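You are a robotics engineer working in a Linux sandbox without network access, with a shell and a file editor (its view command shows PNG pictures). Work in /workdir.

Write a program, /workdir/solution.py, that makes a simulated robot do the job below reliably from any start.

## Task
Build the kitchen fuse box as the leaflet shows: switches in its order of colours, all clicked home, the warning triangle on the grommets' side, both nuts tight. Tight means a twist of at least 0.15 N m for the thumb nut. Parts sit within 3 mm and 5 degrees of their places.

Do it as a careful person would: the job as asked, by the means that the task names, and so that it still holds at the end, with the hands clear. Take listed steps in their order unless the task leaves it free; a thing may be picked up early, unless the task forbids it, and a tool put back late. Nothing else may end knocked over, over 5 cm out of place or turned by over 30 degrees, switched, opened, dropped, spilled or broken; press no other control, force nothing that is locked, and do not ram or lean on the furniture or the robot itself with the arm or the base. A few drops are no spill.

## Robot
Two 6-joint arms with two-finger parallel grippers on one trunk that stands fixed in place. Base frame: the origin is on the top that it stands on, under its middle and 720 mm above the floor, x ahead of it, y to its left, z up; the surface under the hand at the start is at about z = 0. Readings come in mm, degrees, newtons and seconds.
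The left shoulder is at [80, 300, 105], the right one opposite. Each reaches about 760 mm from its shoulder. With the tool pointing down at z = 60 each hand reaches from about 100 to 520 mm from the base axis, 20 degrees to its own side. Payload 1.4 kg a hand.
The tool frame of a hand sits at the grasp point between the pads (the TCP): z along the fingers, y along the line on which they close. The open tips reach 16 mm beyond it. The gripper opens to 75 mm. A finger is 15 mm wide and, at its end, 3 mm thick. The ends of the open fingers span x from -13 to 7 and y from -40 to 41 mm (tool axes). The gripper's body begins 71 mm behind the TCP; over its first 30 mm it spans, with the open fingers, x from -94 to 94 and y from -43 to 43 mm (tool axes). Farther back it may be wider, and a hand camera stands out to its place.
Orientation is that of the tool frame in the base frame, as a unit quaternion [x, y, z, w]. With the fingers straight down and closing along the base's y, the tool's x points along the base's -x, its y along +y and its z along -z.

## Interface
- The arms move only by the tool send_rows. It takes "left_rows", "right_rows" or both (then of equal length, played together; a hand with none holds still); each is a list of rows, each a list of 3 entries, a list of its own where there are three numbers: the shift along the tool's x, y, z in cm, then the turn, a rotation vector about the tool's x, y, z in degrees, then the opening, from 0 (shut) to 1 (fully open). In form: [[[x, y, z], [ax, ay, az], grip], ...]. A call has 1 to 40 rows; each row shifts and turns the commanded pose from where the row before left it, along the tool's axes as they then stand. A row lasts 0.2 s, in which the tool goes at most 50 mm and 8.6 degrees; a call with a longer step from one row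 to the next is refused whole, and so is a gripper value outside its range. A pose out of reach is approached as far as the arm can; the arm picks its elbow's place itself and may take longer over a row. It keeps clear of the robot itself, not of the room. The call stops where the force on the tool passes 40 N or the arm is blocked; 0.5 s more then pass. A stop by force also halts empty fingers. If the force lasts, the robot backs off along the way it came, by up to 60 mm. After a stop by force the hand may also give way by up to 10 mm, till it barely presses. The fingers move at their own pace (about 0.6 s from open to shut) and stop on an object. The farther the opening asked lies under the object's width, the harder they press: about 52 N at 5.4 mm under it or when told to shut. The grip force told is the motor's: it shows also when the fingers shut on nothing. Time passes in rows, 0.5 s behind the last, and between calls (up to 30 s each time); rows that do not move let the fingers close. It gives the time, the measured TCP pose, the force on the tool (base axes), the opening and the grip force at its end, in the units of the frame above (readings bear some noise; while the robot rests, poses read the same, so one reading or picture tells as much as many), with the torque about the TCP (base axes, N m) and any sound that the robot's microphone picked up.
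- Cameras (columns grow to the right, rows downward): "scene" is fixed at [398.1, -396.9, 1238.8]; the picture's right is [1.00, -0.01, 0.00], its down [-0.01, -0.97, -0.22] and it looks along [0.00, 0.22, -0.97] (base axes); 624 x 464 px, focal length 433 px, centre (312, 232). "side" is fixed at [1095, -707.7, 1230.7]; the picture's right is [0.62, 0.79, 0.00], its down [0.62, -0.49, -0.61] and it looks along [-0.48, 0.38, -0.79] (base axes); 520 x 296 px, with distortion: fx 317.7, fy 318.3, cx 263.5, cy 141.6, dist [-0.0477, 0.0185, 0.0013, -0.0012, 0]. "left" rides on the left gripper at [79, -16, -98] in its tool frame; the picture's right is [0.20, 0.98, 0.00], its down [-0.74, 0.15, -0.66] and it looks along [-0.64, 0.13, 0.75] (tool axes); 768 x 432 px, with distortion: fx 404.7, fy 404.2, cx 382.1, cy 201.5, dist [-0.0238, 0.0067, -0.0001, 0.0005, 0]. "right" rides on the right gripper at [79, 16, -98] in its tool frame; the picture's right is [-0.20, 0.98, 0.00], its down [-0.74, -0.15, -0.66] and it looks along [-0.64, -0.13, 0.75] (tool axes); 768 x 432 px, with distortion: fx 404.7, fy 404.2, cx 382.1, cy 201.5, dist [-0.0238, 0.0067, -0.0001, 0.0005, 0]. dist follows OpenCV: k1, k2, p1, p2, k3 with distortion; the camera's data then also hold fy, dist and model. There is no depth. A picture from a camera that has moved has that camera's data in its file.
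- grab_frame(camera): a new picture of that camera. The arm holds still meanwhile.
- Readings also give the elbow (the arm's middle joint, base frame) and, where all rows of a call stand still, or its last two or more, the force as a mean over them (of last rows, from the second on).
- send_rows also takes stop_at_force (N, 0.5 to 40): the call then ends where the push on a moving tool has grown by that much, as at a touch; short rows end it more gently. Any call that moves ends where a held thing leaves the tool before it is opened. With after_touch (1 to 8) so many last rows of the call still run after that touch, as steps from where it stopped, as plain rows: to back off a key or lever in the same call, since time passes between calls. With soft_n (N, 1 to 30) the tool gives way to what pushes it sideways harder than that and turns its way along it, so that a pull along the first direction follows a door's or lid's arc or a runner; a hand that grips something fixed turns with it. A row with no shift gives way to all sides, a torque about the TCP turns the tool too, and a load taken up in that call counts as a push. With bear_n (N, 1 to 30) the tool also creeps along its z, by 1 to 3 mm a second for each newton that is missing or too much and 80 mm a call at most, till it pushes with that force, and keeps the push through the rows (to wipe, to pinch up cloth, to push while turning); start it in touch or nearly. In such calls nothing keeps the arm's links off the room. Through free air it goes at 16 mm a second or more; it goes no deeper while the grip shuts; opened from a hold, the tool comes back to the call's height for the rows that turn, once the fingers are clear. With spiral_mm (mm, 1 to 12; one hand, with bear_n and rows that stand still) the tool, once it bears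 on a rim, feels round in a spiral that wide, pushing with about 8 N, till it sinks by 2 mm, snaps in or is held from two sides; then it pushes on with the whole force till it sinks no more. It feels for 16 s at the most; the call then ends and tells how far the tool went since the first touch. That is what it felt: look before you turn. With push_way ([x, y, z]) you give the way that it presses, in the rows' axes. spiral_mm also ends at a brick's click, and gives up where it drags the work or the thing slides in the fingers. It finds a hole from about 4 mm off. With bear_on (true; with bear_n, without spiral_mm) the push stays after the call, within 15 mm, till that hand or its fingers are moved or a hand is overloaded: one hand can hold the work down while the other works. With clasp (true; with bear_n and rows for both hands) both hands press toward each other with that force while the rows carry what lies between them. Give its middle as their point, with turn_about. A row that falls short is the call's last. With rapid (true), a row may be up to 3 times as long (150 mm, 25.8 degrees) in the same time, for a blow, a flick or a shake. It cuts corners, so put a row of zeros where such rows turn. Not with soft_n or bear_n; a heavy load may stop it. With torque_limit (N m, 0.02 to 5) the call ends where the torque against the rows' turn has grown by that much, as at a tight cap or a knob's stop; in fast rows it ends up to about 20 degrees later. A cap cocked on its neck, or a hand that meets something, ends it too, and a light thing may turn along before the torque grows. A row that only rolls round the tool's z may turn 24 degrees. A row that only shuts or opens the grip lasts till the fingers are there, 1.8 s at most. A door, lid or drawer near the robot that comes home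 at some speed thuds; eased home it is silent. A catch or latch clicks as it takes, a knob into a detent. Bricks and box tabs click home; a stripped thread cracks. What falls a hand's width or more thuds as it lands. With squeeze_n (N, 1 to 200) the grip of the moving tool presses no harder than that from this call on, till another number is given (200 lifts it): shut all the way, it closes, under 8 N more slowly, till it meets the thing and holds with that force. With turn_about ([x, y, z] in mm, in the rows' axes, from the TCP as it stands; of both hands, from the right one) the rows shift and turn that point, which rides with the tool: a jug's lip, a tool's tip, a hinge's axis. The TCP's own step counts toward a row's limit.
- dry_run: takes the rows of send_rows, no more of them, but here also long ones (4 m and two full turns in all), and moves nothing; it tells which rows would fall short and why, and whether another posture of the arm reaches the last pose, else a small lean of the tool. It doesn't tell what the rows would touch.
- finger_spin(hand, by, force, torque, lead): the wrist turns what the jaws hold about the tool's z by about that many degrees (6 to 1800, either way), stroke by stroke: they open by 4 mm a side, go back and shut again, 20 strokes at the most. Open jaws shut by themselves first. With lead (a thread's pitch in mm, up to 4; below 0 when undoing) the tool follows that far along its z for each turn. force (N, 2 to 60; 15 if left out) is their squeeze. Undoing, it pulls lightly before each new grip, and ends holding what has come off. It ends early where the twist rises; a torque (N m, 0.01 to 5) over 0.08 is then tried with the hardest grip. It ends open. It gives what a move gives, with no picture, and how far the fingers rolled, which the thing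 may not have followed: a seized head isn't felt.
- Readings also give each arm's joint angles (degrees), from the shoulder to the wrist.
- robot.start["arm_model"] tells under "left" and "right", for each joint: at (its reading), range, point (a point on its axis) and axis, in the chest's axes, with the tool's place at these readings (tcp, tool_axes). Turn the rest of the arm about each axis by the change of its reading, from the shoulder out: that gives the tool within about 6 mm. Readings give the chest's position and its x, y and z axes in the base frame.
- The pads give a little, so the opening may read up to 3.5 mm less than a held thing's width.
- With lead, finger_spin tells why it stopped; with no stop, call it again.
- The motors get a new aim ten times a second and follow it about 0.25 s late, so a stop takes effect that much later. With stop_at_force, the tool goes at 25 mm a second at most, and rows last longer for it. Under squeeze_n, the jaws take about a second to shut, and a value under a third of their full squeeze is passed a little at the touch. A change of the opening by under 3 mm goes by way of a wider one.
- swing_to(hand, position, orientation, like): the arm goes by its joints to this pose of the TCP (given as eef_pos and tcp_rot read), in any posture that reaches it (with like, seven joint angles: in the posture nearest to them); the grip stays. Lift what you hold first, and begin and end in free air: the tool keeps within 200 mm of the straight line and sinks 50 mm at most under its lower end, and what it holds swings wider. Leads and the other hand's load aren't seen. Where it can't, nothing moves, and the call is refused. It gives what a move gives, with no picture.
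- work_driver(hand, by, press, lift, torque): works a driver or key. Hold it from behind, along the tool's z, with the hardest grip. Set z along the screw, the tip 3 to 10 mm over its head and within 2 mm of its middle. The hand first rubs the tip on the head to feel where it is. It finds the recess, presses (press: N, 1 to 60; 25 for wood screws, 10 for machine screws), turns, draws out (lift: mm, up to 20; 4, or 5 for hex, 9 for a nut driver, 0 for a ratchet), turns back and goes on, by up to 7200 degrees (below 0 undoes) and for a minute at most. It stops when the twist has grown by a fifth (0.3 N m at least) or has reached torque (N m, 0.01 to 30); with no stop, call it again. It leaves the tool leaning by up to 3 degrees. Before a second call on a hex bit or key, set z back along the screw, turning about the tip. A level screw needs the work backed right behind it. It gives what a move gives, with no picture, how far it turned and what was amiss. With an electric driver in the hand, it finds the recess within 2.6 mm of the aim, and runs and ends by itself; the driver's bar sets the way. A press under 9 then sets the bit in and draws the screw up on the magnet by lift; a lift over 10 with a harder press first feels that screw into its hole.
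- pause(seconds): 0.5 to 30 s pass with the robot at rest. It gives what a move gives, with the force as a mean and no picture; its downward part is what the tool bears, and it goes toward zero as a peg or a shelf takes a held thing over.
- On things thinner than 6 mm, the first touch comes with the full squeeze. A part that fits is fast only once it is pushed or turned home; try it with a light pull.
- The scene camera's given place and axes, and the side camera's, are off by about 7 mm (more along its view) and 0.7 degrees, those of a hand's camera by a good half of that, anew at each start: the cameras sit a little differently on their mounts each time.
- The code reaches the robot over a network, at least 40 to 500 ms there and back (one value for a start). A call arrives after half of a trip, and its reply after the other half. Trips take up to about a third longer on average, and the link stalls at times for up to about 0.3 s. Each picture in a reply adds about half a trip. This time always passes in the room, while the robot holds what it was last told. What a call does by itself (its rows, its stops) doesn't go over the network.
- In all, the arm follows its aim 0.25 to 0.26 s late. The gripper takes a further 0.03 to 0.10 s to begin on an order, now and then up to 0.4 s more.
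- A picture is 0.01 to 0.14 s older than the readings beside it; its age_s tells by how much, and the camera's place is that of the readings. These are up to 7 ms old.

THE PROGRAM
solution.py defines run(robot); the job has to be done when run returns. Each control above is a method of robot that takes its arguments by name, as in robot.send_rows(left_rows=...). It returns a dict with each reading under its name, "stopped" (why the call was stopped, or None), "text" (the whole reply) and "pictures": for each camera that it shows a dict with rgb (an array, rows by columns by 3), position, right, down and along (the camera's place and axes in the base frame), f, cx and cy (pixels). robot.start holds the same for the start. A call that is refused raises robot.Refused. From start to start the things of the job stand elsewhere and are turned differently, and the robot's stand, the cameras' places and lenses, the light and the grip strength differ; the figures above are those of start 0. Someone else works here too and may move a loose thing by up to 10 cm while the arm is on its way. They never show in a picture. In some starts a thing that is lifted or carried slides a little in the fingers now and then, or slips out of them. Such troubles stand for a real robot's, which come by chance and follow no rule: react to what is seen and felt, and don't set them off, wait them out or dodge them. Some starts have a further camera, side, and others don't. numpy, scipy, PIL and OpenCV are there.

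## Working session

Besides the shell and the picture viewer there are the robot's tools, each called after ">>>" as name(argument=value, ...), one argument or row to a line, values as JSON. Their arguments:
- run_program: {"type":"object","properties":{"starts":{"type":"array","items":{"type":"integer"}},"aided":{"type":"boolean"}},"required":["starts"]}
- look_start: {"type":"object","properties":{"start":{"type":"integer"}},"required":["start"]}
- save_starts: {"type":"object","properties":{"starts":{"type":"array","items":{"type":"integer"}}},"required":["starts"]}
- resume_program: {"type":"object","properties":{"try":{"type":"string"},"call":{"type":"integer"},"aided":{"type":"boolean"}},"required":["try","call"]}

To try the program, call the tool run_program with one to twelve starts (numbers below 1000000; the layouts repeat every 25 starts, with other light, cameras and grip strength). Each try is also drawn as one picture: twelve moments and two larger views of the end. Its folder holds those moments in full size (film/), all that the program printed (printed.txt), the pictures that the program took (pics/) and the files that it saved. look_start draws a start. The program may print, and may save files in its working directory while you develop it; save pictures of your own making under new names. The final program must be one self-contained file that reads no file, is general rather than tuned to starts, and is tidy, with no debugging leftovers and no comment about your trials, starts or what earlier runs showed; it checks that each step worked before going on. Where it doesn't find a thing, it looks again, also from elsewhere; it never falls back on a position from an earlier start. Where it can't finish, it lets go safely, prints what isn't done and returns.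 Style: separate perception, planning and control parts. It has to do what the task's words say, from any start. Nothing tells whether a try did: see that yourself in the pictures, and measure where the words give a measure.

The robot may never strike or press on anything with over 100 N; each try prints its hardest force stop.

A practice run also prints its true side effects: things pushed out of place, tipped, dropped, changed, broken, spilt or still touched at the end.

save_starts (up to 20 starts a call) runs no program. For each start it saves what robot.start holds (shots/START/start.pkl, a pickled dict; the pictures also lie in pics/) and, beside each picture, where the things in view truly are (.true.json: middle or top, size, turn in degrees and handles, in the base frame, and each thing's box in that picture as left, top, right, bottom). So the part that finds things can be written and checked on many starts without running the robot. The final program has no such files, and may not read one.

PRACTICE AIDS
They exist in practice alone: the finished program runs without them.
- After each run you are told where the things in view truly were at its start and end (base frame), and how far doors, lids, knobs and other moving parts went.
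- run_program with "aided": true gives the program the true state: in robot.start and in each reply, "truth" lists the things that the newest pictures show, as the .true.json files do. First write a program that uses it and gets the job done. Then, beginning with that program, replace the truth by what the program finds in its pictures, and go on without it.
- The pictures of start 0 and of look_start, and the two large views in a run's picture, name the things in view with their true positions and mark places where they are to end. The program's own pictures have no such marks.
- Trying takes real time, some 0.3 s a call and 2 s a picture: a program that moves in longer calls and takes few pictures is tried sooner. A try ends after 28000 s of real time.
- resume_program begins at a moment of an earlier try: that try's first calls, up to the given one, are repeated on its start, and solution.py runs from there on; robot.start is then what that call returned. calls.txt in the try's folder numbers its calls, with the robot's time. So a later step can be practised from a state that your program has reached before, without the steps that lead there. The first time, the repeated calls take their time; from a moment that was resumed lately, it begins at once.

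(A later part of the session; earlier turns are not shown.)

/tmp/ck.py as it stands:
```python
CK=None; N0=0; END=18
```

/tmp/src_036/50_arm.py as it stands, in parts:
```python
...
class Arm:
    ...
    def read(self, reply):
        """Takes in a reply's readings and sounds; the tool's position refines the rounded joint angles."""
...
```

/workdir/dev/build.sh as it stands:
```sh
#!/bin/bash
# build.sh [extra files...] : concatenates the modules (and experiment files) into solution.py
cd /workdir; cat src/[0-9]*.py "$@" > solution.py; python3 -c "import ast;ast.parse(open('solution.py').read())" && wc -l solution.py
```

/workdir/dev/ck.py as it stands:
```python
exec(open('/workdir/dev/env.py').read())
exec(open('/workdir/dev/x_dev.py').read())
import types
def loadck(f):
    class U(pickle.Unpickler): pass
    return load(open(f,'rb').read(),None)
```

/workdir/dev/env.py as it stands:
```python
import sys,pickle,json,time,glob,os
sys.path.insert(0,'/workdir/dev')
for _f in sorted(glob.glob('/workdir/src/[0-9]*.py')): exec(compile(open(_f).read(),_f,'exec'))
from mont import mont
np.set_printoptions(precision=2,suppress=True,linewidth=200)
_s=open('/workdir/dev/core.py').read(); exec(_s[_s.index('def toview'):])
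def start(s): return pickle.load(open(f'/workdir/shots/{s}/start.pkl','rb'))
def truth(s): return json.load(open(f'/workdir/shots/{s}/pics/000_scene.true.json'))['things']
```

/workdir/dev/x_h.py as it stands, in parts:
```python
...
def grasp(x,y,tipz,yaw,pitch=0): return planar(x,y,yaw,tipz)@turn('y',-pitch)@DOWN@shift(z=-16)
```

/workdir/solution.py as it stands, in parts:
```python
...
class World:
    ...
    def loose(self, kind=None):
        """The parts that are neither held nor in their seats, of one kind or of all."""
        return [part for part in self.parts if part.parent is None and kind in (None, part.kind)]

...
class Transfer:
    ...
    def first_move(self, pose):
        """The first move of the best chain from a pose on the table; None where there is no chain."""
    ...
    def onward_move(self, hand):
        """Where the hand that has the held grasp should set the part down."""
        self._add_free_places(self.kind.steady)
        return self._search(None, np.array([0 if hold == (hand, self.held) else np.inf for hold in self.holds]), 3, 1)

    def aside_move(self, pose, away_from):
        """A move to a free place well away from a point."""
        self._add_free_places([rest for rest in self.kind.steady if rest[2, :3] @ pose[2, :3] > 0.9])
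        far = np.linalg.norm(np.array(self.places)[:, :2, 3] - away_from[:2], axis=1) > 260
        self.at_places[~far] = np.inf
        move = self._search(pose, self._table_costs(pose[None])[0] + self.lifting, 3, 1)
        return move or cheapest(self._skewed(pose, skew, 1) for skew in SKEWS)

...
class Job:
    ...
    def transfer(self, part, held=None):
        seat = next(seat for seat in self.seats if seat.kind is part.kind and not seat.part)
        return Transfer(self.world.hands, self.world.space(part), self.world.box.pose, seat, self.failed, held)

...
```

```bash
cd /workdir; f=$(grep -l "left the tool" runs/034_*/trace.txt | head -1); grep -B25 "Trying again, as stopped" $f | cut -c1-170 | head -60; python - <<'E'
import glob,re
for f in sorted(glob.glob('/workdir/runs/0[23]*_start*/trace.txt')):
    L=open(f).read().splitlines(); last=''
    for l in L:
        if re.search(r'take\b|MOVE',l): last=l
        if l.startswith('Trying') and 'left the tool' in l: print(f.split('/')[-2], last.strip()[:120])
E
```

```text
    [267 t=567] fit red main switch edges 0.53 of 396, colours 0.85 [ 0.25  0.02 -0.61 -0.07 -0.2  -0.08]  est-true [-6.5  1.2 -1.2] yaw 0.5 tilt 0
    [270 t=575] fit red main switch edges 0.61 of 250, colours 0.89 [-0.65  0.29  0.26 -0.11  0.05  0.07]  est-true [-6.1  1.7 -1.2] yaw 0.6 tilt 0
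    settled 0.30 [271 t=577] off  F [-5.6, 0.4, -1.9] w 47.7 []
    settled 0.45 [273 t=582] off  F [0.9, 0.7, -0.3] w 47.7 []
  [274 t=584] width 35.0
  [274 t=584] insert
    [278 t=594] fit red main switch edges 0.61 of 302, colours 0.90 [-0.18 -0.3   0.25 -0.24  0.09 -0.17]  est-true [-6.   1.5 -0.4] yaw -0.1 tilt 0
    [280 t=596] fit red main switch edges 0.57 of 302, colours 0.90 [-0.02 -0.05 -0.01 -0.06  0.02 -0.05]  est-true [-6.5  1.  -0.4] yaw -0.1 tilt 1
    settled 0.54 [281 t=598] off [0.12 0.09 8.58 0.13 0.37 0.23] F [-0.5, -0.7, -2.2] w 35.0 []
    push 4 [283 t=602] off [-0.46 -0.32  1.37  0.1   0.18 -0.12] F [1.5, -2.0, 2.7] w 35.0 []
    [284] send_rows {} None snap ["left joints allow a turn about the tool's z of: [170.0, -70.0]", 'heard: snap']
    push 8 [284 t=604] off [-0.82 -0.16 -0.06  0.06  0.25 -0.08] F [2.4, -2.8, 6.4] w 35.0 ['snap']
  [287 t=608] SEATED red main switch True [-0.28 -0.08  0.49  0.07  0.05 -0.07]
Trying again, as there is no free path.
    [291 t=622] fit red main switch edges 0.74 of 321, colours 0.88 [ 0.3   0.13 -0.04  0.09 -0.02 -0.09]  est-true [-6.5  0.9 -1. ] yaw -0.0 tilt 0
  [291 t=622] MISS red main switch True True [ 0.29  0.13 -0.02  0.16  0.03 -0.16]
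[291 t=622] === seat 5 surge protector base wall 825 robot 678
  [291 t=622] take surge protector base [461. 341.  28.] left slant 11 width 17.4 play 0.0 at [-0.   -2.19 49.29]
    [294 t=631] fit surge protector base edges 0.72 of 254, colours 0.88 [ 0.09  0.04  0.07  0.03 -0.21  0.06]  est-true [-7.7  1.8 -0.5] yaw -0.3 tilt 0
    [297 t=637] fit surge protector base edges 0.68 of 234, colours 0.93 [-0.22 -0.08  0.21 -0.14 -0.14  0.07]  est-true [-7.6  2.1 -0.5] yaw -0.2 tilt 0
    settled 0.50 [297 t=637] off  F [0.9, 0.6, 0.9] w 30.4 []
    settled 0.30 [298 t=640] off  F [1.1, 0.2, -0.6] w 30.4 []
  [299 t=641] width 17.3
  [299 t=641] set down at [ 140. -120.    0.] [0. 0. 1.]
    [301] send_rows {} stopped in row 28 (left hand): the held thing left the tool; the commanded pose is now the measured one None ["left joints allow a turn about the t
Trying again, as stopped in row 28 (left hand): the held thing left the tool; the commanded pose is now the measured one.
029_start10 [632 t=1848] take thumb nut [  82. -586.    8.] right slant 11 width 24 at [ 2.06 -0.75 22.29]
029_start11 [739 t=1973] take thumb nut [388. 319.   9.] left slant 0 width 24 at [-0.  -0.  22.5]
029_start11 [739 t=1973] take thumb nut [388. 319.   9.] left slant 0 width 24 at [-0.  -0.  22.5]
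029_start11 [739 t=1973] take thumb nut [388. 319.   9.] left slant 0 width 24 at [-0.  -0.  22.5]
029_start11 [739 t=1973] take thumb nut [388. 319.   9.] left slant 0 width 24 at [-0.  -0.  22.5]
029_start11 [739 t=1973] take thumb nut [388. 319.   9.] left slant 0 width 24 at [-0.  -0.  22.5]
029_start11 [739 t=1973] take thumb nut [388. 319.   9.] left slant 0 width 24 at [-0.  -0.  22.5]
029_start11 [739 t=1973] take thumb nut [388. 319.   9.] left slant 0 width 24 at [-0.  -0.  22.5]
029_start11 [739 t=1973] take thumb nut [388. 319.   9.] left slant 0 width 24 at [-0.  -0.  22.5]
029_start11 [739 t=1973] take thumb nut [388. 319.   9.] left slant 0 width 24 at [-0.  -0.  22.5]
029_start12 [845 t=2324] take thumb nut [139. -39.   9.] left slant 11 width 24 at [ 2.06  0.75 22.29]
029_start12 [845 t=2324] take thumb nut [139. -39.   9.] left slant 11 width 24 at [ 2.06  0.75 22.29]
029_start12 [845 t=2324] take thumb nut [139. -39.   9.] left slant 11 width 24 at [ 2.06  0.75 22.29]
029_start12 [845 t=2324] take thumb nut [139. -39.   9.] left slant 11 width 24 at [ 2.06  0.75 22.29]
029_start12 [845 t=2324] take thumb nut [139. -39.   9.] left slant 11 width 24 at [ 2.06  0.75 22.29]
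029_start12 [845 t=2324] take thumb nut [139. -39.   9.] left slant 11 width 24 at [ 2.06  0.75 22.29]
029_start19 [763 t=2232] take thumb nut [187.  53.   7.] left slant 0 width 24 at [-0.   0.  22.5]
029_start19 [763 t=2232] take thumb nut [187.  53.   7.] left slant 0 width 24 at [-0.   0.  22.5]
029_start20 [784 t=2023] take yellow breaker [139. 478.  40.] left slant 0 width 45 at [ 2.5  0.  74.5]
029_start3 [801 t=2156] take thumb nut [ 70. -93.   9.] left slant 0 width 24 at [-0.   0.  22.5]
029_start3 [801 t=2156] take thumb nut [ 70. -93.   9.] left slant 0 width 24 at [-0.   0.  22.5]
029_start3 [801 t=2156] take thumb nut [ 70. -93.   9.] left slant 0 width 24 at [-0.   0.  22.5]
029_start3 [801 t=2156] take thumb nut [ 70. -93.   9.] left slant 0 width 24 at [-0.   0.  22.5]
029_start8 [800 t=2108] take thumb nut [ 111. -158.    9.] left slant 0 width 24 at [-0.   0.  22.5]
029_start8 [800 t=2108] take thumb nut [ 111. -158.    9.] left slant 0 width 24 at [-0.   0.  22.5]
029_start8 [800 t=2108] take thumb nut [ 111. -158.    9.] left slant 0 width 24 at [-0.   0.  22.5]
030_start15 [382 t=1275] take black leakage switch [522. 319.  40.] left slant 33 width 45 at [ 6.26 -0.   77.64]
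030_start15 [461 t=1495] take purple breaker [352.  91.  40.] right slant 22 width 45 at [ 6.81 -0.   78.66]
030_start18 [238 t=755] take red main switch [337. 569.  40.] left slant 0 width 45 at [-2.5  0.  74.5]
030_start21 [409 t=1103] take purple breaker [351. 399.  40.] left slant 0 width 45 at [ 2.5  0.  74.5]
030_start24 [540 t=1399] take yellow breaker [195. 316.  40.] left slant 0 width 45 at [ 2.5 -0.  74.5]
030_start24 [622 t=1625] take yellow breaker [140. 118.   9.] right slant 55 width 45 at [11.92  0.   69.6 ]
032_start15 [236 t=836] take red main switch [315. 274.  40.] left slant 0 width 45 play 0.0 at [ 0.  -0.  74.5]
032_start38 [344 t=986] take black leakage switch [189.  41.  40.] right slant 0 width 45 play 0.0 at [ 0.  -0.  74.5]
034_start29 [291 t=622] take surge protector base [461. 341.  28.] left slant 11 width 17.4 play 0.0 at [-0.   -2.19 49.29]
034_start39 [322 t=727] take red main switch [251. 694.  40.] left slant 11 width 45 play 0.0 at [ 2.19 -0.   74.29]
034_start46 [451 t=1001] take blue breaker [301. 290.  40.] left slant 0 width 45 play 0.0 at [ 2.5  0.  74.5]
```

```bash
cd /workdir; cat src/42_search.py
```

```text
# ======================================================================================================
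# Perception: finding things
# ======================================================================================================

WORK_AREA = np.array([380, 680])
UNSURVEYED = Thing(Shape([block((-200, 900), both(1300), (0, 85), GREY),
                          prism('y', [(400, 85), (900, 85), (900, 190), (600, 190)], *both(1300), GREY)]), np.eye(4))


def rightness(view, shape, pose, screens):
    """How much better a shape suits a view at a pose than turned round."""
    return preference(view, Thing(shape, pose), Thing(shape, pose @ HALF_TURN), screens)


def best_fit(view, shape, candidates, screens, across):
    """The best good fit, and its pose, from candidate poses on the table; (NO_FIT, None) where there is none."""
    def fitted(pose):
        fit = align(view, Thing(shape, pose), screens, on_table(pose, across, 5, across / 2, across / 4))
        return (fit, pose @ from_twist(fit.twist)) if fit.good else (NO_FIT, None)

    fit, pose = max(map(fitted, candidates), key=lambda result: result[0].score, default=(NO_FIT, None))
    return fitted(pose @ HALF_TURN) if fit.good and rightness(view, shape, pose, screens) < 0 else (fit, pose)


def find_box(view, screens, expected=None):
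    """Where the fuse box's base is in a view, anywhere before the robot or about at an expected pose; None if it isn't."""
    if expected is None:
        centre, radius, yaws = np.array([330.0, 0]), (230, 420), range(0, 360, 10)
    else:
        centre, radius, yaws = expected[:2, 3], 90, yaw_of(expected) + np.arange(-15, 16, 5)
    shape = base_shape()
    found = template_search(view, shape, [turn('z', yaw) for yaw in yaws], centre, radius, screens)
    return best_fit(view, shape, [pose for _, pose in found], screens, 8 if expected is None else 16)[1]


def find_stands(view, box, screens):
    """The leaflet stands in a view; they face the robot."""
    stands, shape, headings = [], stand_shape(), [turn('z', yaw) for yaw in range(-110, -69, 5)]
    for _ in range(2):
        found = [(score, Thing(shape, pose)) for y in (-600, 0, 600) for score, pose in
                 template_search(view, shape, headings, box[:2, 3] + [90, y], (130, 300), screens + stands, 1)]
        score, stand = max(found, key=lambda result: result[0])
        if score < 0.5:
            break
        stand.pose = stand.pose @ from_twist(align(view, stand, screens + stands, on_table(stand.pose, 12, 3)).twist)
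        stands.append(stand)
    return stands


def shown_share(view, thing, screens):
    return in_sight(view, view.pose, screens, upper_points(thing)).mean()


def see_through(view, thing, margin=3):
    """Share of a thing's place in a view that shows the bare table for a margin around, though the thing should hide it."""
    offset = thing.middle - view.pose[:3, 3]
    if offset @ view.pose[:3, 2] < 0.5 * np.linalg.norm(offset):
        return 0.0
    grid = pixel_grid(view, thing, 900)
    _, colour, _, owner = cast([thing], view.pose[:3, 3], view.rays(grid))
    opaque = (owner == 0) & (colour[:, None] != [WOOD, PALE_WOOD, BROWN, GLASS, BRASS, NICKEL]).any(2).all(1)
    columns, rows = grid.reshape(-1, 2)[opaque].astype(int).T
    return float((view.bareness[rows, columns] > 1.2 + margin * view.focal[0] / np.linalg.norm(offset)).sum() / (opaque.sum() + 40))


def overflow(view, thing, colour):
    """Share of a narrow band round a thing in a view that shows a colour, as it would if the thing were part of a larger one."""
    scale = view.focal[0] / np.linalg.norm(thing.middle - view.pose[:3, 3])
    body = painted(thing.shape, np.ones(len(thing.shape.solids)), np.zeros(3), view.project(apply(thing.pose, thing.shape.corners)), view.size)
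    apart = cv2.distanceTransform((body < 0).astype(np.uint8), cv2.DIST_L2, 3) - 1
    tones = tone(view.rgb[(apart > 2 * scale) & (apart < 7 * scale)])
    return float((likeness(tones, colour) > np.maximum(likeness(tones, BROWN), 0.3)).sum() / (len(tones) + 1))


def remoteness(box, points):
    """About 0 for points within the working ground round the box, and 1 at its border."""
    return (((points - box.middle)[..., :2] / [400, 600]) ** 12).sum(-1)


class Sighting(Thing):
    """A kind of part that fits a view at a pose, flat or leaning, where its key colour shows at a pixel."""

    def __init__(self, kind, seed, score, pose, leaning=False):
        super().__init__(kind.shape, pose)
        self.kind, self.seed, self.score, self.leaning = kind, seed, score, leaning


class Review:
    """Checks the loose parts in a view, forgets those that are gone and looks for those that are missing.

    A part that fits badly or is not proven yet has to compete with all that looks alike. A new part must not stand
    where one of the witnesses, which are earlier views, shows the bare table.
    """

    STEP = 3
    RANGE = 520
    LIKELY = 0.88

    def __init__(self, world, view, witnesses=()):
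        self.world, self.view, self.witnesses, self.origin = world, view, list(witnesses), view.pose[:3, 3]
        self.confirmed, self.doubted = [], {}
        for part in sorted(world.loose(), key=self._distance):
            if part.kind.grasps or not part.sure:
                self._check(part)
        self.wanted = world.unsure(world.kinds) + [part.kind for part in self.doubted]
        if self.wanted:
            self._search()
        for part, score in self.doubted.items():
            part.proven |= score > 0
            part.score -= 0.2 * (score == 0 and shown_share(view, part, world.screens(part)) > 0.6)
            if part.score < self.LIKELY - 0.05:
                world.forget(part)
        self.confirmed = [part for part in self.confirmed if part in world.parts]

    def _distance(self, thing):
        return np.linalg.norm(thing.middle - self.origin)

    def _merit(self, kind, pose, fit, leaning=False):
        """1 for a fit at its kind's par; less for a part that is leaning, lies far off or has toppled without a cause."""
        toppled = pose[2, 2] < 0.7 and not kind.holder and not self.world.spilled(pose[:3, 3])
        doubts = 0.15 * toppled + 0.05 * leaning + 0.3 * min(remoteness(self.world.box, pose[:3, 3]), 1.5)
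        return 1 + fit.score - kind.par - doubts if fit.good else 0.0

    def _check(self, part):
        world, view = self.world, self.view
        share = shown_share(view, part, world.screens(part))
        if share < 0.2 or self._distance(part) > self.RANGE:
            return
        fit = world.track(view, part, part.slack(4, 5)) if share > 0.5 else world.refine(view, part)
        backward = fit.good and share > 0.6 and rightness(view, part.shape, part.pose, world.screens(part)) < -0.15
        if backward or not fit.good and see_through(view, part) > 0.2:
            return world.forget(part)
        if fit.good:
            self.confirmed.append(part)
        score = self._merit(part.kind, part.pose, fit, part.leaning)
        anew = not part.proven and unit(part.middle - self.origin) @ part.first_ray < 0.975
        if share > 0.6:
            part.score = max(part.score, score)
            part.proven |= anew and score > 1.25
            if not fit.good or anew and not part.proven:
                self.doubted[part] = score

    def _search(self):
        view, size = self.view, self.view.size // self.STEP
        self.pixels = (np.stack(np.meshgrid(np.arange(size[0]), np.arange(size[1])), -1) + 0.5) * self.STEP - 0.5
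        self.rays = view.rays(self.pixels)
        self.tones = tone(cv2.resize(view.rgb, tuple(size), interpolation=cv2.INTER_AREA))
        self.likes = {colour: likeness(self.tones, colour) for colour in PALETTE}
        self.best = np.max(list(self.likes.values()), 0)
        ground = view.on_level(self.pixels, 20).reshape(size[1], size[0], 3)
        distance = np.linalg.norm(ground - self.origin, axis=2)
        self.areas = (self.STEP * distance / view.focal[0]) ** 2
        self.open = (distance < self.RANGE + 60) & (np.abs(ground[..., :2] - self.world.box.pose[:2, 3]) < WORK_AREA + 50).all(2)
        self.spilled = self.open & self.world.spilled(ground)
        self.open &= ~self._spread(cast(self.world.scenery + self.world.fixtures + view.arms, self.origin, self.rays)[3] >= 0)
        self._explain(self.world.things(*self.doubted))
        for family in ('bright', 'dark', 'pale'):
            if any(kind.family == family for kind in self.wanted):
                for sighting in self._sightings([kind for kind in self.world.kinds if kind.family == family]):
                    self._adopt(sighting)
            self._explain([part for part, score in self.doubted.items() if part.kind.family == family and score])

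    def _spread(self, mask):
        return cv2.dilate(mask.reshape(self.open.shape).astype(np.uint8), np.ones((3, 3))) > 0

    def _explain(self, things):
        """Rules out the pixels where things show; round a spill, where a part may lie on them, only those that have their colours."""
        _, colours, _, owner = cast(things, self.origin, self.rays)
        for colour in np.unique(colours[owner >= 0], axis=0):
            alike = likeness(self.tones, colour) > 0.25 * self.best
            self.open &= ~(self._spread((owner >= 0) & (colours == colour).all(1)) & (alike | ~self.spilled))

    def _seeds(self, kind):
        """The middles of the unexplained patches that have the kind's key colour and a likely size, largest first.

        Of a patch that is too large, only the purest part counts.
        A holder has no such patch; it is screwed down square to the box, and its pattern is scanned for.
        """
        if not kind.grasps:
            headings = [turn('z', yaw_of(self.world.box.pose) + angle) for angle in (0, 90)]
            centre = self.view.on_level(self.view.size * [0.5, 0.4], 0)[0, :2]
            found = template_search(self.view, kind.shape, headings, centre, 220, self.world.screens(), 1)
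            return [self.view.project(apply(pose, kind.key_point)) for score, pose in found if score > 0.27]
        like = self.likes[kind.key]
        keyed = self.open & (like > 0.45) & (like > 0.7 * self.best)
        for purity in (0.65, 0.8, 1):
            count, labels = cv2.connectedComponents(keyed.astype(np.uint8))
            areas = np.bincount(labels.ravel(), self.areas.ravel())
            keyed &= (areas[labels] < 5 * kind.key_area) | (like > purity)
        least = np.where(np.bincount(labels.ravel(), self.spilled.ravel()) > 0, 0.015, 0.12)
        likely = [label for label in range(1, count) if least[label] < areas[label] / kind.key_area < 5]
        return [self.pixels[labels == label].mean(0) for label in sorted(likely, key=lambda label: -areas[label])[:4]]

    def _rivals(self, seed):
        """The doubted parts that fit badly or would show at a pixel."""
        return [part for part, score in self.doubted.items() if not score or cast([part], self.origin, self.view.rays(seed))[3][0] == 0]

    def _best(self, kind, seed, fits, screens, leaning=False):
        """The best likely sighting from pairs of a fit and its pose, or None; a part is unlikely to lean on nothing."""
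        sightings = []
        for fit, pose in fits:
            score = self._merit(kind, pose, fit, leaning) if fit.good else 0
            score -= 0.2 * (leaning and Space(screens).clearance(pose[None], skin_balls(kind.shape), False)[0] > 10)
            if score > self.LIKELY and self._possible(Thing(kind.shape, pose if leaning else kind.laid(pose)), screens, max(score - 1, 0)):
                sightings.append(Sighting(kind, seed, score - 0.8 * max(overflow(self.view, Thing(kind.shape, pose), kind.key) - 0.1, 0), pose, leaning))
        return max((sighting for sighting in sightings if sighting.score > self.LIKELY), key=lambda sighting: sighting.score, default=None)

    def _flat(self, kind, seed):
        """The best sighting at a pixel of a part that rests on the table."""
        screens, shape, fits = self.world.screens(*self._rivals(seed)), kind.shape, []
        for rest in kind.rests:
            anchor, upright = apply(rest, kind.key_point), rest is kind.rests[0]
            poses = [turn('z', yaw) @ shift(*-anchor[:2]) @ rest for yaw in range(0, 360 // len(kind.twins) if upright else 360, 12)]
            found = template_search(self.view, shape, poses, self.view.on_level(seed, anchor[2])[0, :2], 24, screens, 2)
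            poses = [pose for score, pose in found if score > 0.27 and self._possible(Thing(shape, pose), screens, 0.3)]
            fits.append(best_fit(self.view, shape, poses[:1 + (upright or bool(kind.holder))], screens, 4))
        return self._best(kind, seed, fits, screens)

    def _leaning(self, kind, seed):
        """The best sighting at a pixel of a part that leans or lies on other things."""
        view, rivals, shape, poses, fits = self.view, self._rivals(seed), kind.shape, [], []
        centre, screens, space = view.on_level(seed, 30)[0, :2], self.world.screens(*rivals), Space(self.world.things(*rivals))
        for rest in kind.leanings:
            anchor = apply(rest, kind.key_point)
            place = view.on_level(seed, anchor[2])[0, :2] - centre
            poses += [planar(*place, yaw) @ shift(*-anchor[:2]) @ rest for yaw in range(0, 360, 18)]
        for score, pose in template_search(view, shape, poses, centre, 20, screens, 7):
            if score > 0.4:
                nearer = np.array([shift(*unit(self.origin - pose[:3, 3]) * step) @ pose for step in range(0, 110, 4)])
                pose = nearer[np.argmax(space.clearance(nearer, skin_balls(shape)) > -4)]
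                for distance, angle in ((4, 8), (3, 5)):
                    fit = align(view, Thing(shape, pose), screens, anyhow(shape, distance, angle))
                    pose = pose @ from_twist(fit.twist)
                fits += [(fit, pose)] * bool(apply(pose, shape.corners)[:, 2].min() > -7)
        return self._best(kind, seed, fits, screens, True)

    def _possible(self, thing, screens, credit):
        """Whether a thing with some credit for its fit may be at its place; a hand's camera is less sure of its aim than a fixed one."""
        def denies(witness):
            margin = np.linalg.norm(thing.middle - witness.pose[:3, 3]) / (40 if witness.camera.parent else 280)
            return see_through(witness, thing, margin + 30 * credit) > 0.12 + credit

        return ((np.abs(thing.middle - self.world.box.middle)[:2] < WORK_AREA).all() and shown_share(self.view, thing, screens) > 0.45
                and see_through(self.view, thing) < 0.12 + credit / 2 and not any(map(denies, self.witnesses)))

    def _sightings(self, rivals):
        """Sightings of the wanted kinds among some rivals, and of the other rivals at the same places; the best first."""
        found = []
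        for kind in sorted(rivals, key=lambda kind: kind not in self.wanted):
            seeds = self._seeds(kind)
            for seed in seeds:
                near = [other for other in found if np.linalg.norm(other.seed - seed) * self._distance(other) < 22 * self.view.focal[0]]
                if (near or kind in self.wanted) and not any(other.kind is kind and other.score > 1.1 for other in near):
                    found += filter(None, [self._flat(kind, seed)])
            for seed in [seed for seed in seeds if self.world.spilled(self.view.on_level(seed, 20)[0])][:2]:
                scores = [other.score for other in found if other.kind is kind] + [self.doubted.get(part, 0) for part in self.world.loose(kind)]
                if kind in self.wanted and kind.grasps and max(scores, default=0) < 1.08:
                    found += filter(None, [self._leaning(kind, seed)])
        return sorted(found, key=lambda sighting: -sighting.score)

    def _clashes(self, sighting, thing):
        """Whether a sighting and a thing cannot both be where they are; undisturbed parts keep out of each other's bounds."""
        def enters(a, b):
            points = apply(inverse(b.pose) @ a.pose, a.shape.skin)
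            return ((points > b.shape.low + 3.5) & (points < b.shape.high - 3.5)).all(1).any()

        if sighting.kind.holder and thing.shape is sighting.kind.holder.shape:
            return False
        if np.linalg.norm(sighting.middle - thing.middle) < 9:
            return True
        if thing in self.world.scenery:
            return thing.shape.distance(apply(inverse(thing.pose), [sighting.middle]))[0] < 0
        if self.world.spilled(sighting.middle) or sighting.kind.holder and thing.shape is self.world.box.shape:
            return max(overlap(sighting, thing), overlap(thing, sighting)) > 4.5 + 2 * sighting.leaning
        return enters(sighting, thing) or enters(thing, sighting)

    def _adopt(self, sighting):
        """Adds a part for a sighting, in the place of less likely ones if need be."""
        world, kind = self.world, sighting.kind
        losers = [part for part in self.doubted if self._clashes(sighting, part)]
        if any(self.doubted[part] > sighting.score - 0.06 for part in losers):
            return
        if any(self._clashes(sighting, thing) for thing in world.things(*self.doubted)):
            return
        if not world.missing([kind]) and not any(part.kind is kind for part in losers):
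            losers += sorted(world.loose(kind), key=lambda part: part.score)[:1]
            if not losers or losers[-1].kind is not kind or losers[-1].score > sighting.score - 0.06:
                return
        for part in losers:
            world.forget(part)
            self.doubted.pop(part, None)
        ray = unit(sighting.middle - self.origin)
        if sighting.leaning:
            part = world.add(kind, sighting.pose, 5, sighting.score, ray, True)
        else:
            part = world.add(kind, kind.laid(sighting.pose), 10, sighting.score, ray)
        if not world.refine(self.view, part, sighting.pose).good:
            return world.forget(part)
        self._explain([part])


class Ground:
    """What a series of views has shown of the table, cell by cell."""

    PITCH = 10

    def __init__(self, world):
        self.world = world
        xs, ys = (middle + np.arange(-half, half + 1, self.PITCH) for middle, half in zip(world.box.middle, WORK_AREA))
        self.cells = np.stack(np.meshgrid(xs, ys, [0]), -1)[:, :, 0]
        self.bare, self.pale = np.zeros((2,) + self.cells.shape[:2], bool)
        self.fenced = self._under([fence for fence in world.fences if fence is not UNSURVEYED])
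        self.looks, self.views = 2.0 * self.fenced, {}

    def _under(self, things):
        covered = np.zeros(self.bare.shape, np.uint8)
        for thing in things:
            corners = (apply(thing.pose, thing.shape.corners) - self.cells[0, 0])[:, :2] / self.PITCH
            cv2.fillConvexPoly(covered, cv2.convexHull(np.rint(corners).astype(np.int32)), 1)
        return cv2.dilate(covered, np.ones((3, 3))) > 0

    def _hidden(self, things, origin, which):
        hidden = np.zeros(which.shape, bool)
        hidden[which] = cast(things, origin, unit(self.cells[which] - origin))[3] >= 0
        return hidden

    def take_in(self, view):
        origin, pixels = view.pose[:3, 3], view.project(self.cells)
        distance = np.linalg.norm(self.cells - origin, axis=2)
        shown = view.inside(pixels, 10) & ((self.cells - origin) @ view.pose[:3, 2] > 0.3 * distance) & (origin[2] > 0.3 * distance)
        shown &= ~self._hidden(view.arms, origin, shown)
        self.bare |= shown & (cv2.remap(view.bareness, pixels.astype(np.float32), None, cv2.INTER_NEAREST) > 4 * view.focal[0] / distance)
        self.pale |= shown & (likeness(tone(view.sample(pixels)), WHITE) > 0.6)
        self.looks += shown & (distance < Review.RANGE - 60)
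        self.views[view] = shown

    def _foreign(self):
        """The cells at which something showed that is neither the table nor a known thing, and those under known things."""
        things = self.world.things()
        foreign, taken = np.zeros(self.bare.shape, bool), self._under(things)
        for view, shown in self.views.items():
            asked = shown & ~self.bare & ~taken & ~foreign
            foreign |= asked & ~self._hidden(things, view.pose[:3, 3], asked)
        return foreign, taken

    def next_target(self, near):
        """Points where a look is most likely to find something, with a liking for those close to a point."""
        foreign, taken = self._foreign()
        doubt = np.where(self.bare, 0.004, np.where(foreign, 1, 0.15)) * ~taken * 0.25 ** self.looks
        doubt = np.maximum(doubt, self._under([part for part in self.world.loose() if not part.sure]) * 0.5 ** self.looks)
        doubt += 4 * (foreign & self.world.spilled(self.cells)) * 0.7 ** self.looks * ~self.fenced
        doubt /= 1 + 10 * remoteness(self.world.box, self.cells)
        chances = np.sqrt(cv2.GaussianBlur(doubt, (0, 0), 5)) / (1 + np.linalg.norm(self.cells - near, axis=2) / 400)
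        around = np.linalg.norm(self.cells - self.cells.reshape(-1, 3)[chances.argmax()], axis=2)
        self.looks += 0.7 * (around < 80)
        weights = (doubt * np.exp(-(around / 110) ** 2)).ravel() + 1e-30
        return self.cells.reshape(-1, 3)[np.random.default_rng(0).choice(len(weights), 30, p=weights / weights.sum())] + [0, 0, 15]

    def fences(self):
        """Blocks over foreign things, high ones over pale things, and beyond the ground that was surveyed."""
        foreign = cv2.morphologyEx(self._foreign()[0].astype(np.uint8), cv2.MORPH_OPEN, np.ones((3, 3))) > 0
        tall = cv2.morphologyEx((foreign & self.pale).astype(np.uint8), cv2.MORPH_OPEN, np.ones((5, 5))) > 0
        blocks = [block((-200, 900), (side * WORK_AREA[1], side * 1300) + self.world.box.pose[1, [3, 3]], (0, 130), GREY) for side in (-1, 1)]
        for mask, height in ((foreign, 28), (tall, 150)):
            for column in range(0, mask.shape[1], 3):
                ends = np.flatnonzero(np.diff(np.r_[0, mask[:, column:column + 3].any(1), 0])).reshape(-1, 2)
                xs = self.cells[0, column, 0] + np.array([-0.5, 2.5]) * self.PITCH
                blocks += [block(xs, self.cells[0, 0, 1] + (run - 0.5) * self.PITCH, (0, height), GREY) for run in ends]
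        return [Thing(Shape([solid]), np.eye(4)) for solid in blocks]
```

```bash
cd /workdir; export OMP_NUM_THREADS=1 OPENBLAS_NUM_THREADS=1; grep -l "drag" runs/03[24]_*/trace.txt | head -3; cat > /tmp/san.py <<'E'
exec(open('/workdir/dev/ck.py').read())
import subprocess
def show(m):
    if not m: return None
    g=m.grasp; return f"{m.hand.side} {m.way} cost {m.cost:.1f} play {g.play:.0f} slant {g.slant:.0f} width {g.width} to {m.target[:3,3].round()} up {m.target[2,:3].round(2)}"
ds=[os.path.dirname(f) for f in sorted(glob.glob('/workdir/runs/03[24]_*/trace.txt')) if 'drag' in open(f).read()][:2]+['/workdir/runs/034_start29']
for d in ds:
  for si in (4,12,14,17):
    fs=glob.glob(d+f'/ck_{si}_*')
    if not fs: continue
    job=loadck(fs[0]); t0=time.time(); p=job.world.loose(job.seats[si].kind)
    if not p: continue
    p=p[0]; m=job.transfer(p).first_move(p.pose); print(d[-12:],p.kind.name,show(m),round(time.time()-t0,1))
    if m and not m.grasp.weak: print('      onward',show(job.transfer(p,copy.copy(m.grasp.square)).onward_move(m.hand)),'| aside',show(job.transfer(p).aside_move(p.pose,p.middle)))
E
python /tmp/san.py; dev/build.sh; python -m pyflakes solution.py 2>&1 | head; python -c "import solution"; wc -l solution.py
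```

```text
runs/032_start33/trace.txt
runs/032_start35/trace.txt
runs/032_start44/trace.txt
/032_start33 red main switch left seat cost 1.0 play 0 slant 22 width 35.4 to [-72.   0.  19.] up [0. 0. 1.] 0.3
      onward left place cost 7.5 play 0 slant 22 width 35.4 to [190. 480.   0.] up [0. 0. 1.] | aside left place cost 8.3 play 0 slant 22 width 35.4 to [190. 480.   0.] up [0. 0. 1.]
/032_start33 busbar comb left place cost 15.6 play 0 slant 90 width 13.5 to [401. -74.   5.] up [0. 1. 0.] 2.1
      onward left place cost 10.7 play 0 slant 90 width 13.5 to [401. -74.   5.] up [0. 1. 0.] | aside left place cost 15.6 play 0 slant 90 width 13.5 to [401. -74.   5.] up [0. 1. 0.]
/032_start33 fuse box cover right drag cost 10.1 play 0 slant 22 width 3.4 to [537. -89.  -0.] up [-0. -0.  1.] 2.1
/032_start33 clear window left seat cost 0.5 play 0 slant 0 width 10.2 to [ 0.  0. 99.] up [0. 0. 1.] 0.1
      onward left place cost 7.5 play 0 slant 0 width 10.2 to [240. -40.  -4.] up [0. 0. 1.] | aside left place cost 8.1 play 0 slant 0 width 10.2 to [140. 560.  -4.] up [0. 0. 1.]
/032_start35 red main switch left place cost 15.6 play 5 slant 56 width 45 to [190.  40.   0.] up [0. 0. 1.] 2.1
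      onward left place cost 8.5 play 0 slant 55 width 45 to [190.  40.   0.] up [0. 0. 1.] | aside left place cost 15.6 play 5 slant 56 width 45 to [190.  40.   0.] up [0. 0. 1.]
/032_start35 busbar comb right seat cost 3.3 play 0 slant 58 width 19.6 to [ 36. -35.  58.] up [0. 0. 1.] 0.1
      onward right place cost 10.9 play 0 slant 58 width 19.6 to [ 346. -469.    5.] up [0. 1. 0.] | aside right place cost 12.8 play 0 slant 66 width 19.6 to [ 346. -469.    5.] up [0. 1. 0.]
/032_start35 fuse box cover right drag cost 9.2 play 0 slant 22 width 3.4 to [ 478. -539.   -0.] up [0. 0. 1.] 1.7
/032_start35 clear window right seat cost 0.5 play 0 slant 0 width 10.2 to [ 0.  0. 99.] up [0. 0. 1.] 0.1
      onward right place cost 7.5 play 0 slant 0 width 10.2 to [ 390. -480.   -4.] up [0. 0. 1.] | aside right place cost 8.1 play 0 slant 0 width 10.2 to [140. 120.  -4.] up [0. 0. 1.]
/034_start29 red main switch left seat cost 0.7 play 0 slant 11 width 35.4 to [-72.   0.  19.] up [0. 0. 1.] 0.1
      onward left place cost 7.4 play 0 slant 11 width 35.4 to [ 140. -120.    0.] up [0. 0. 1.] | aside left place cost 8.1 play 0 slant 22 width 45 to [190. 120.   0.] up [0. 0. 1.]
/034_start29 busbar comb left seat cost 3.5 play 0 slant 58 width 19.6 to [ 36. -35.  58.] up [0. 0. 1.] 0.2
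      onward left place cost 10.8 play 0 slant 58 width 19.6 to [446. 331.   5.] up [0. 1. 0.] | aside left place cost 12.2 play 0 slant 90 width 19.6 to [129.  34.   5.] up [0. 1. 0.]
/034_start29 fuse box cover right place cost 8.1 play 0 slant 11 width 54.4 to [ 440. -400.    0.] up [0. 0. 1.] 0.3
      onward right place cost 7.7 play 0 slant 11 width 54.4 to [ 440. -400.    0.] up [0. 0. 1.] | aside right place cost 13.5 play 0 slant 55 width 54.4 to [390. 320.   0.] up [0. 0. 1.]
/034_start29 clear window right seat cost 0.6 play 0 slant 11 width 10.2 to [ 0.  0. 99.] up [0. 0. 1.] 0.0
      onward right place cost 7.7 play 0 slant 11 width 10.2 to [ 290. -560.   -4.] up [0. 0. 1.] | aside right place cost 8.2 play 0 slant 0 width 10.2 to [140.   0.  -4.] up [0. 0. 1.]
3194 solution.py
python3.13: No module named pyflakes
3194 solution.py
```

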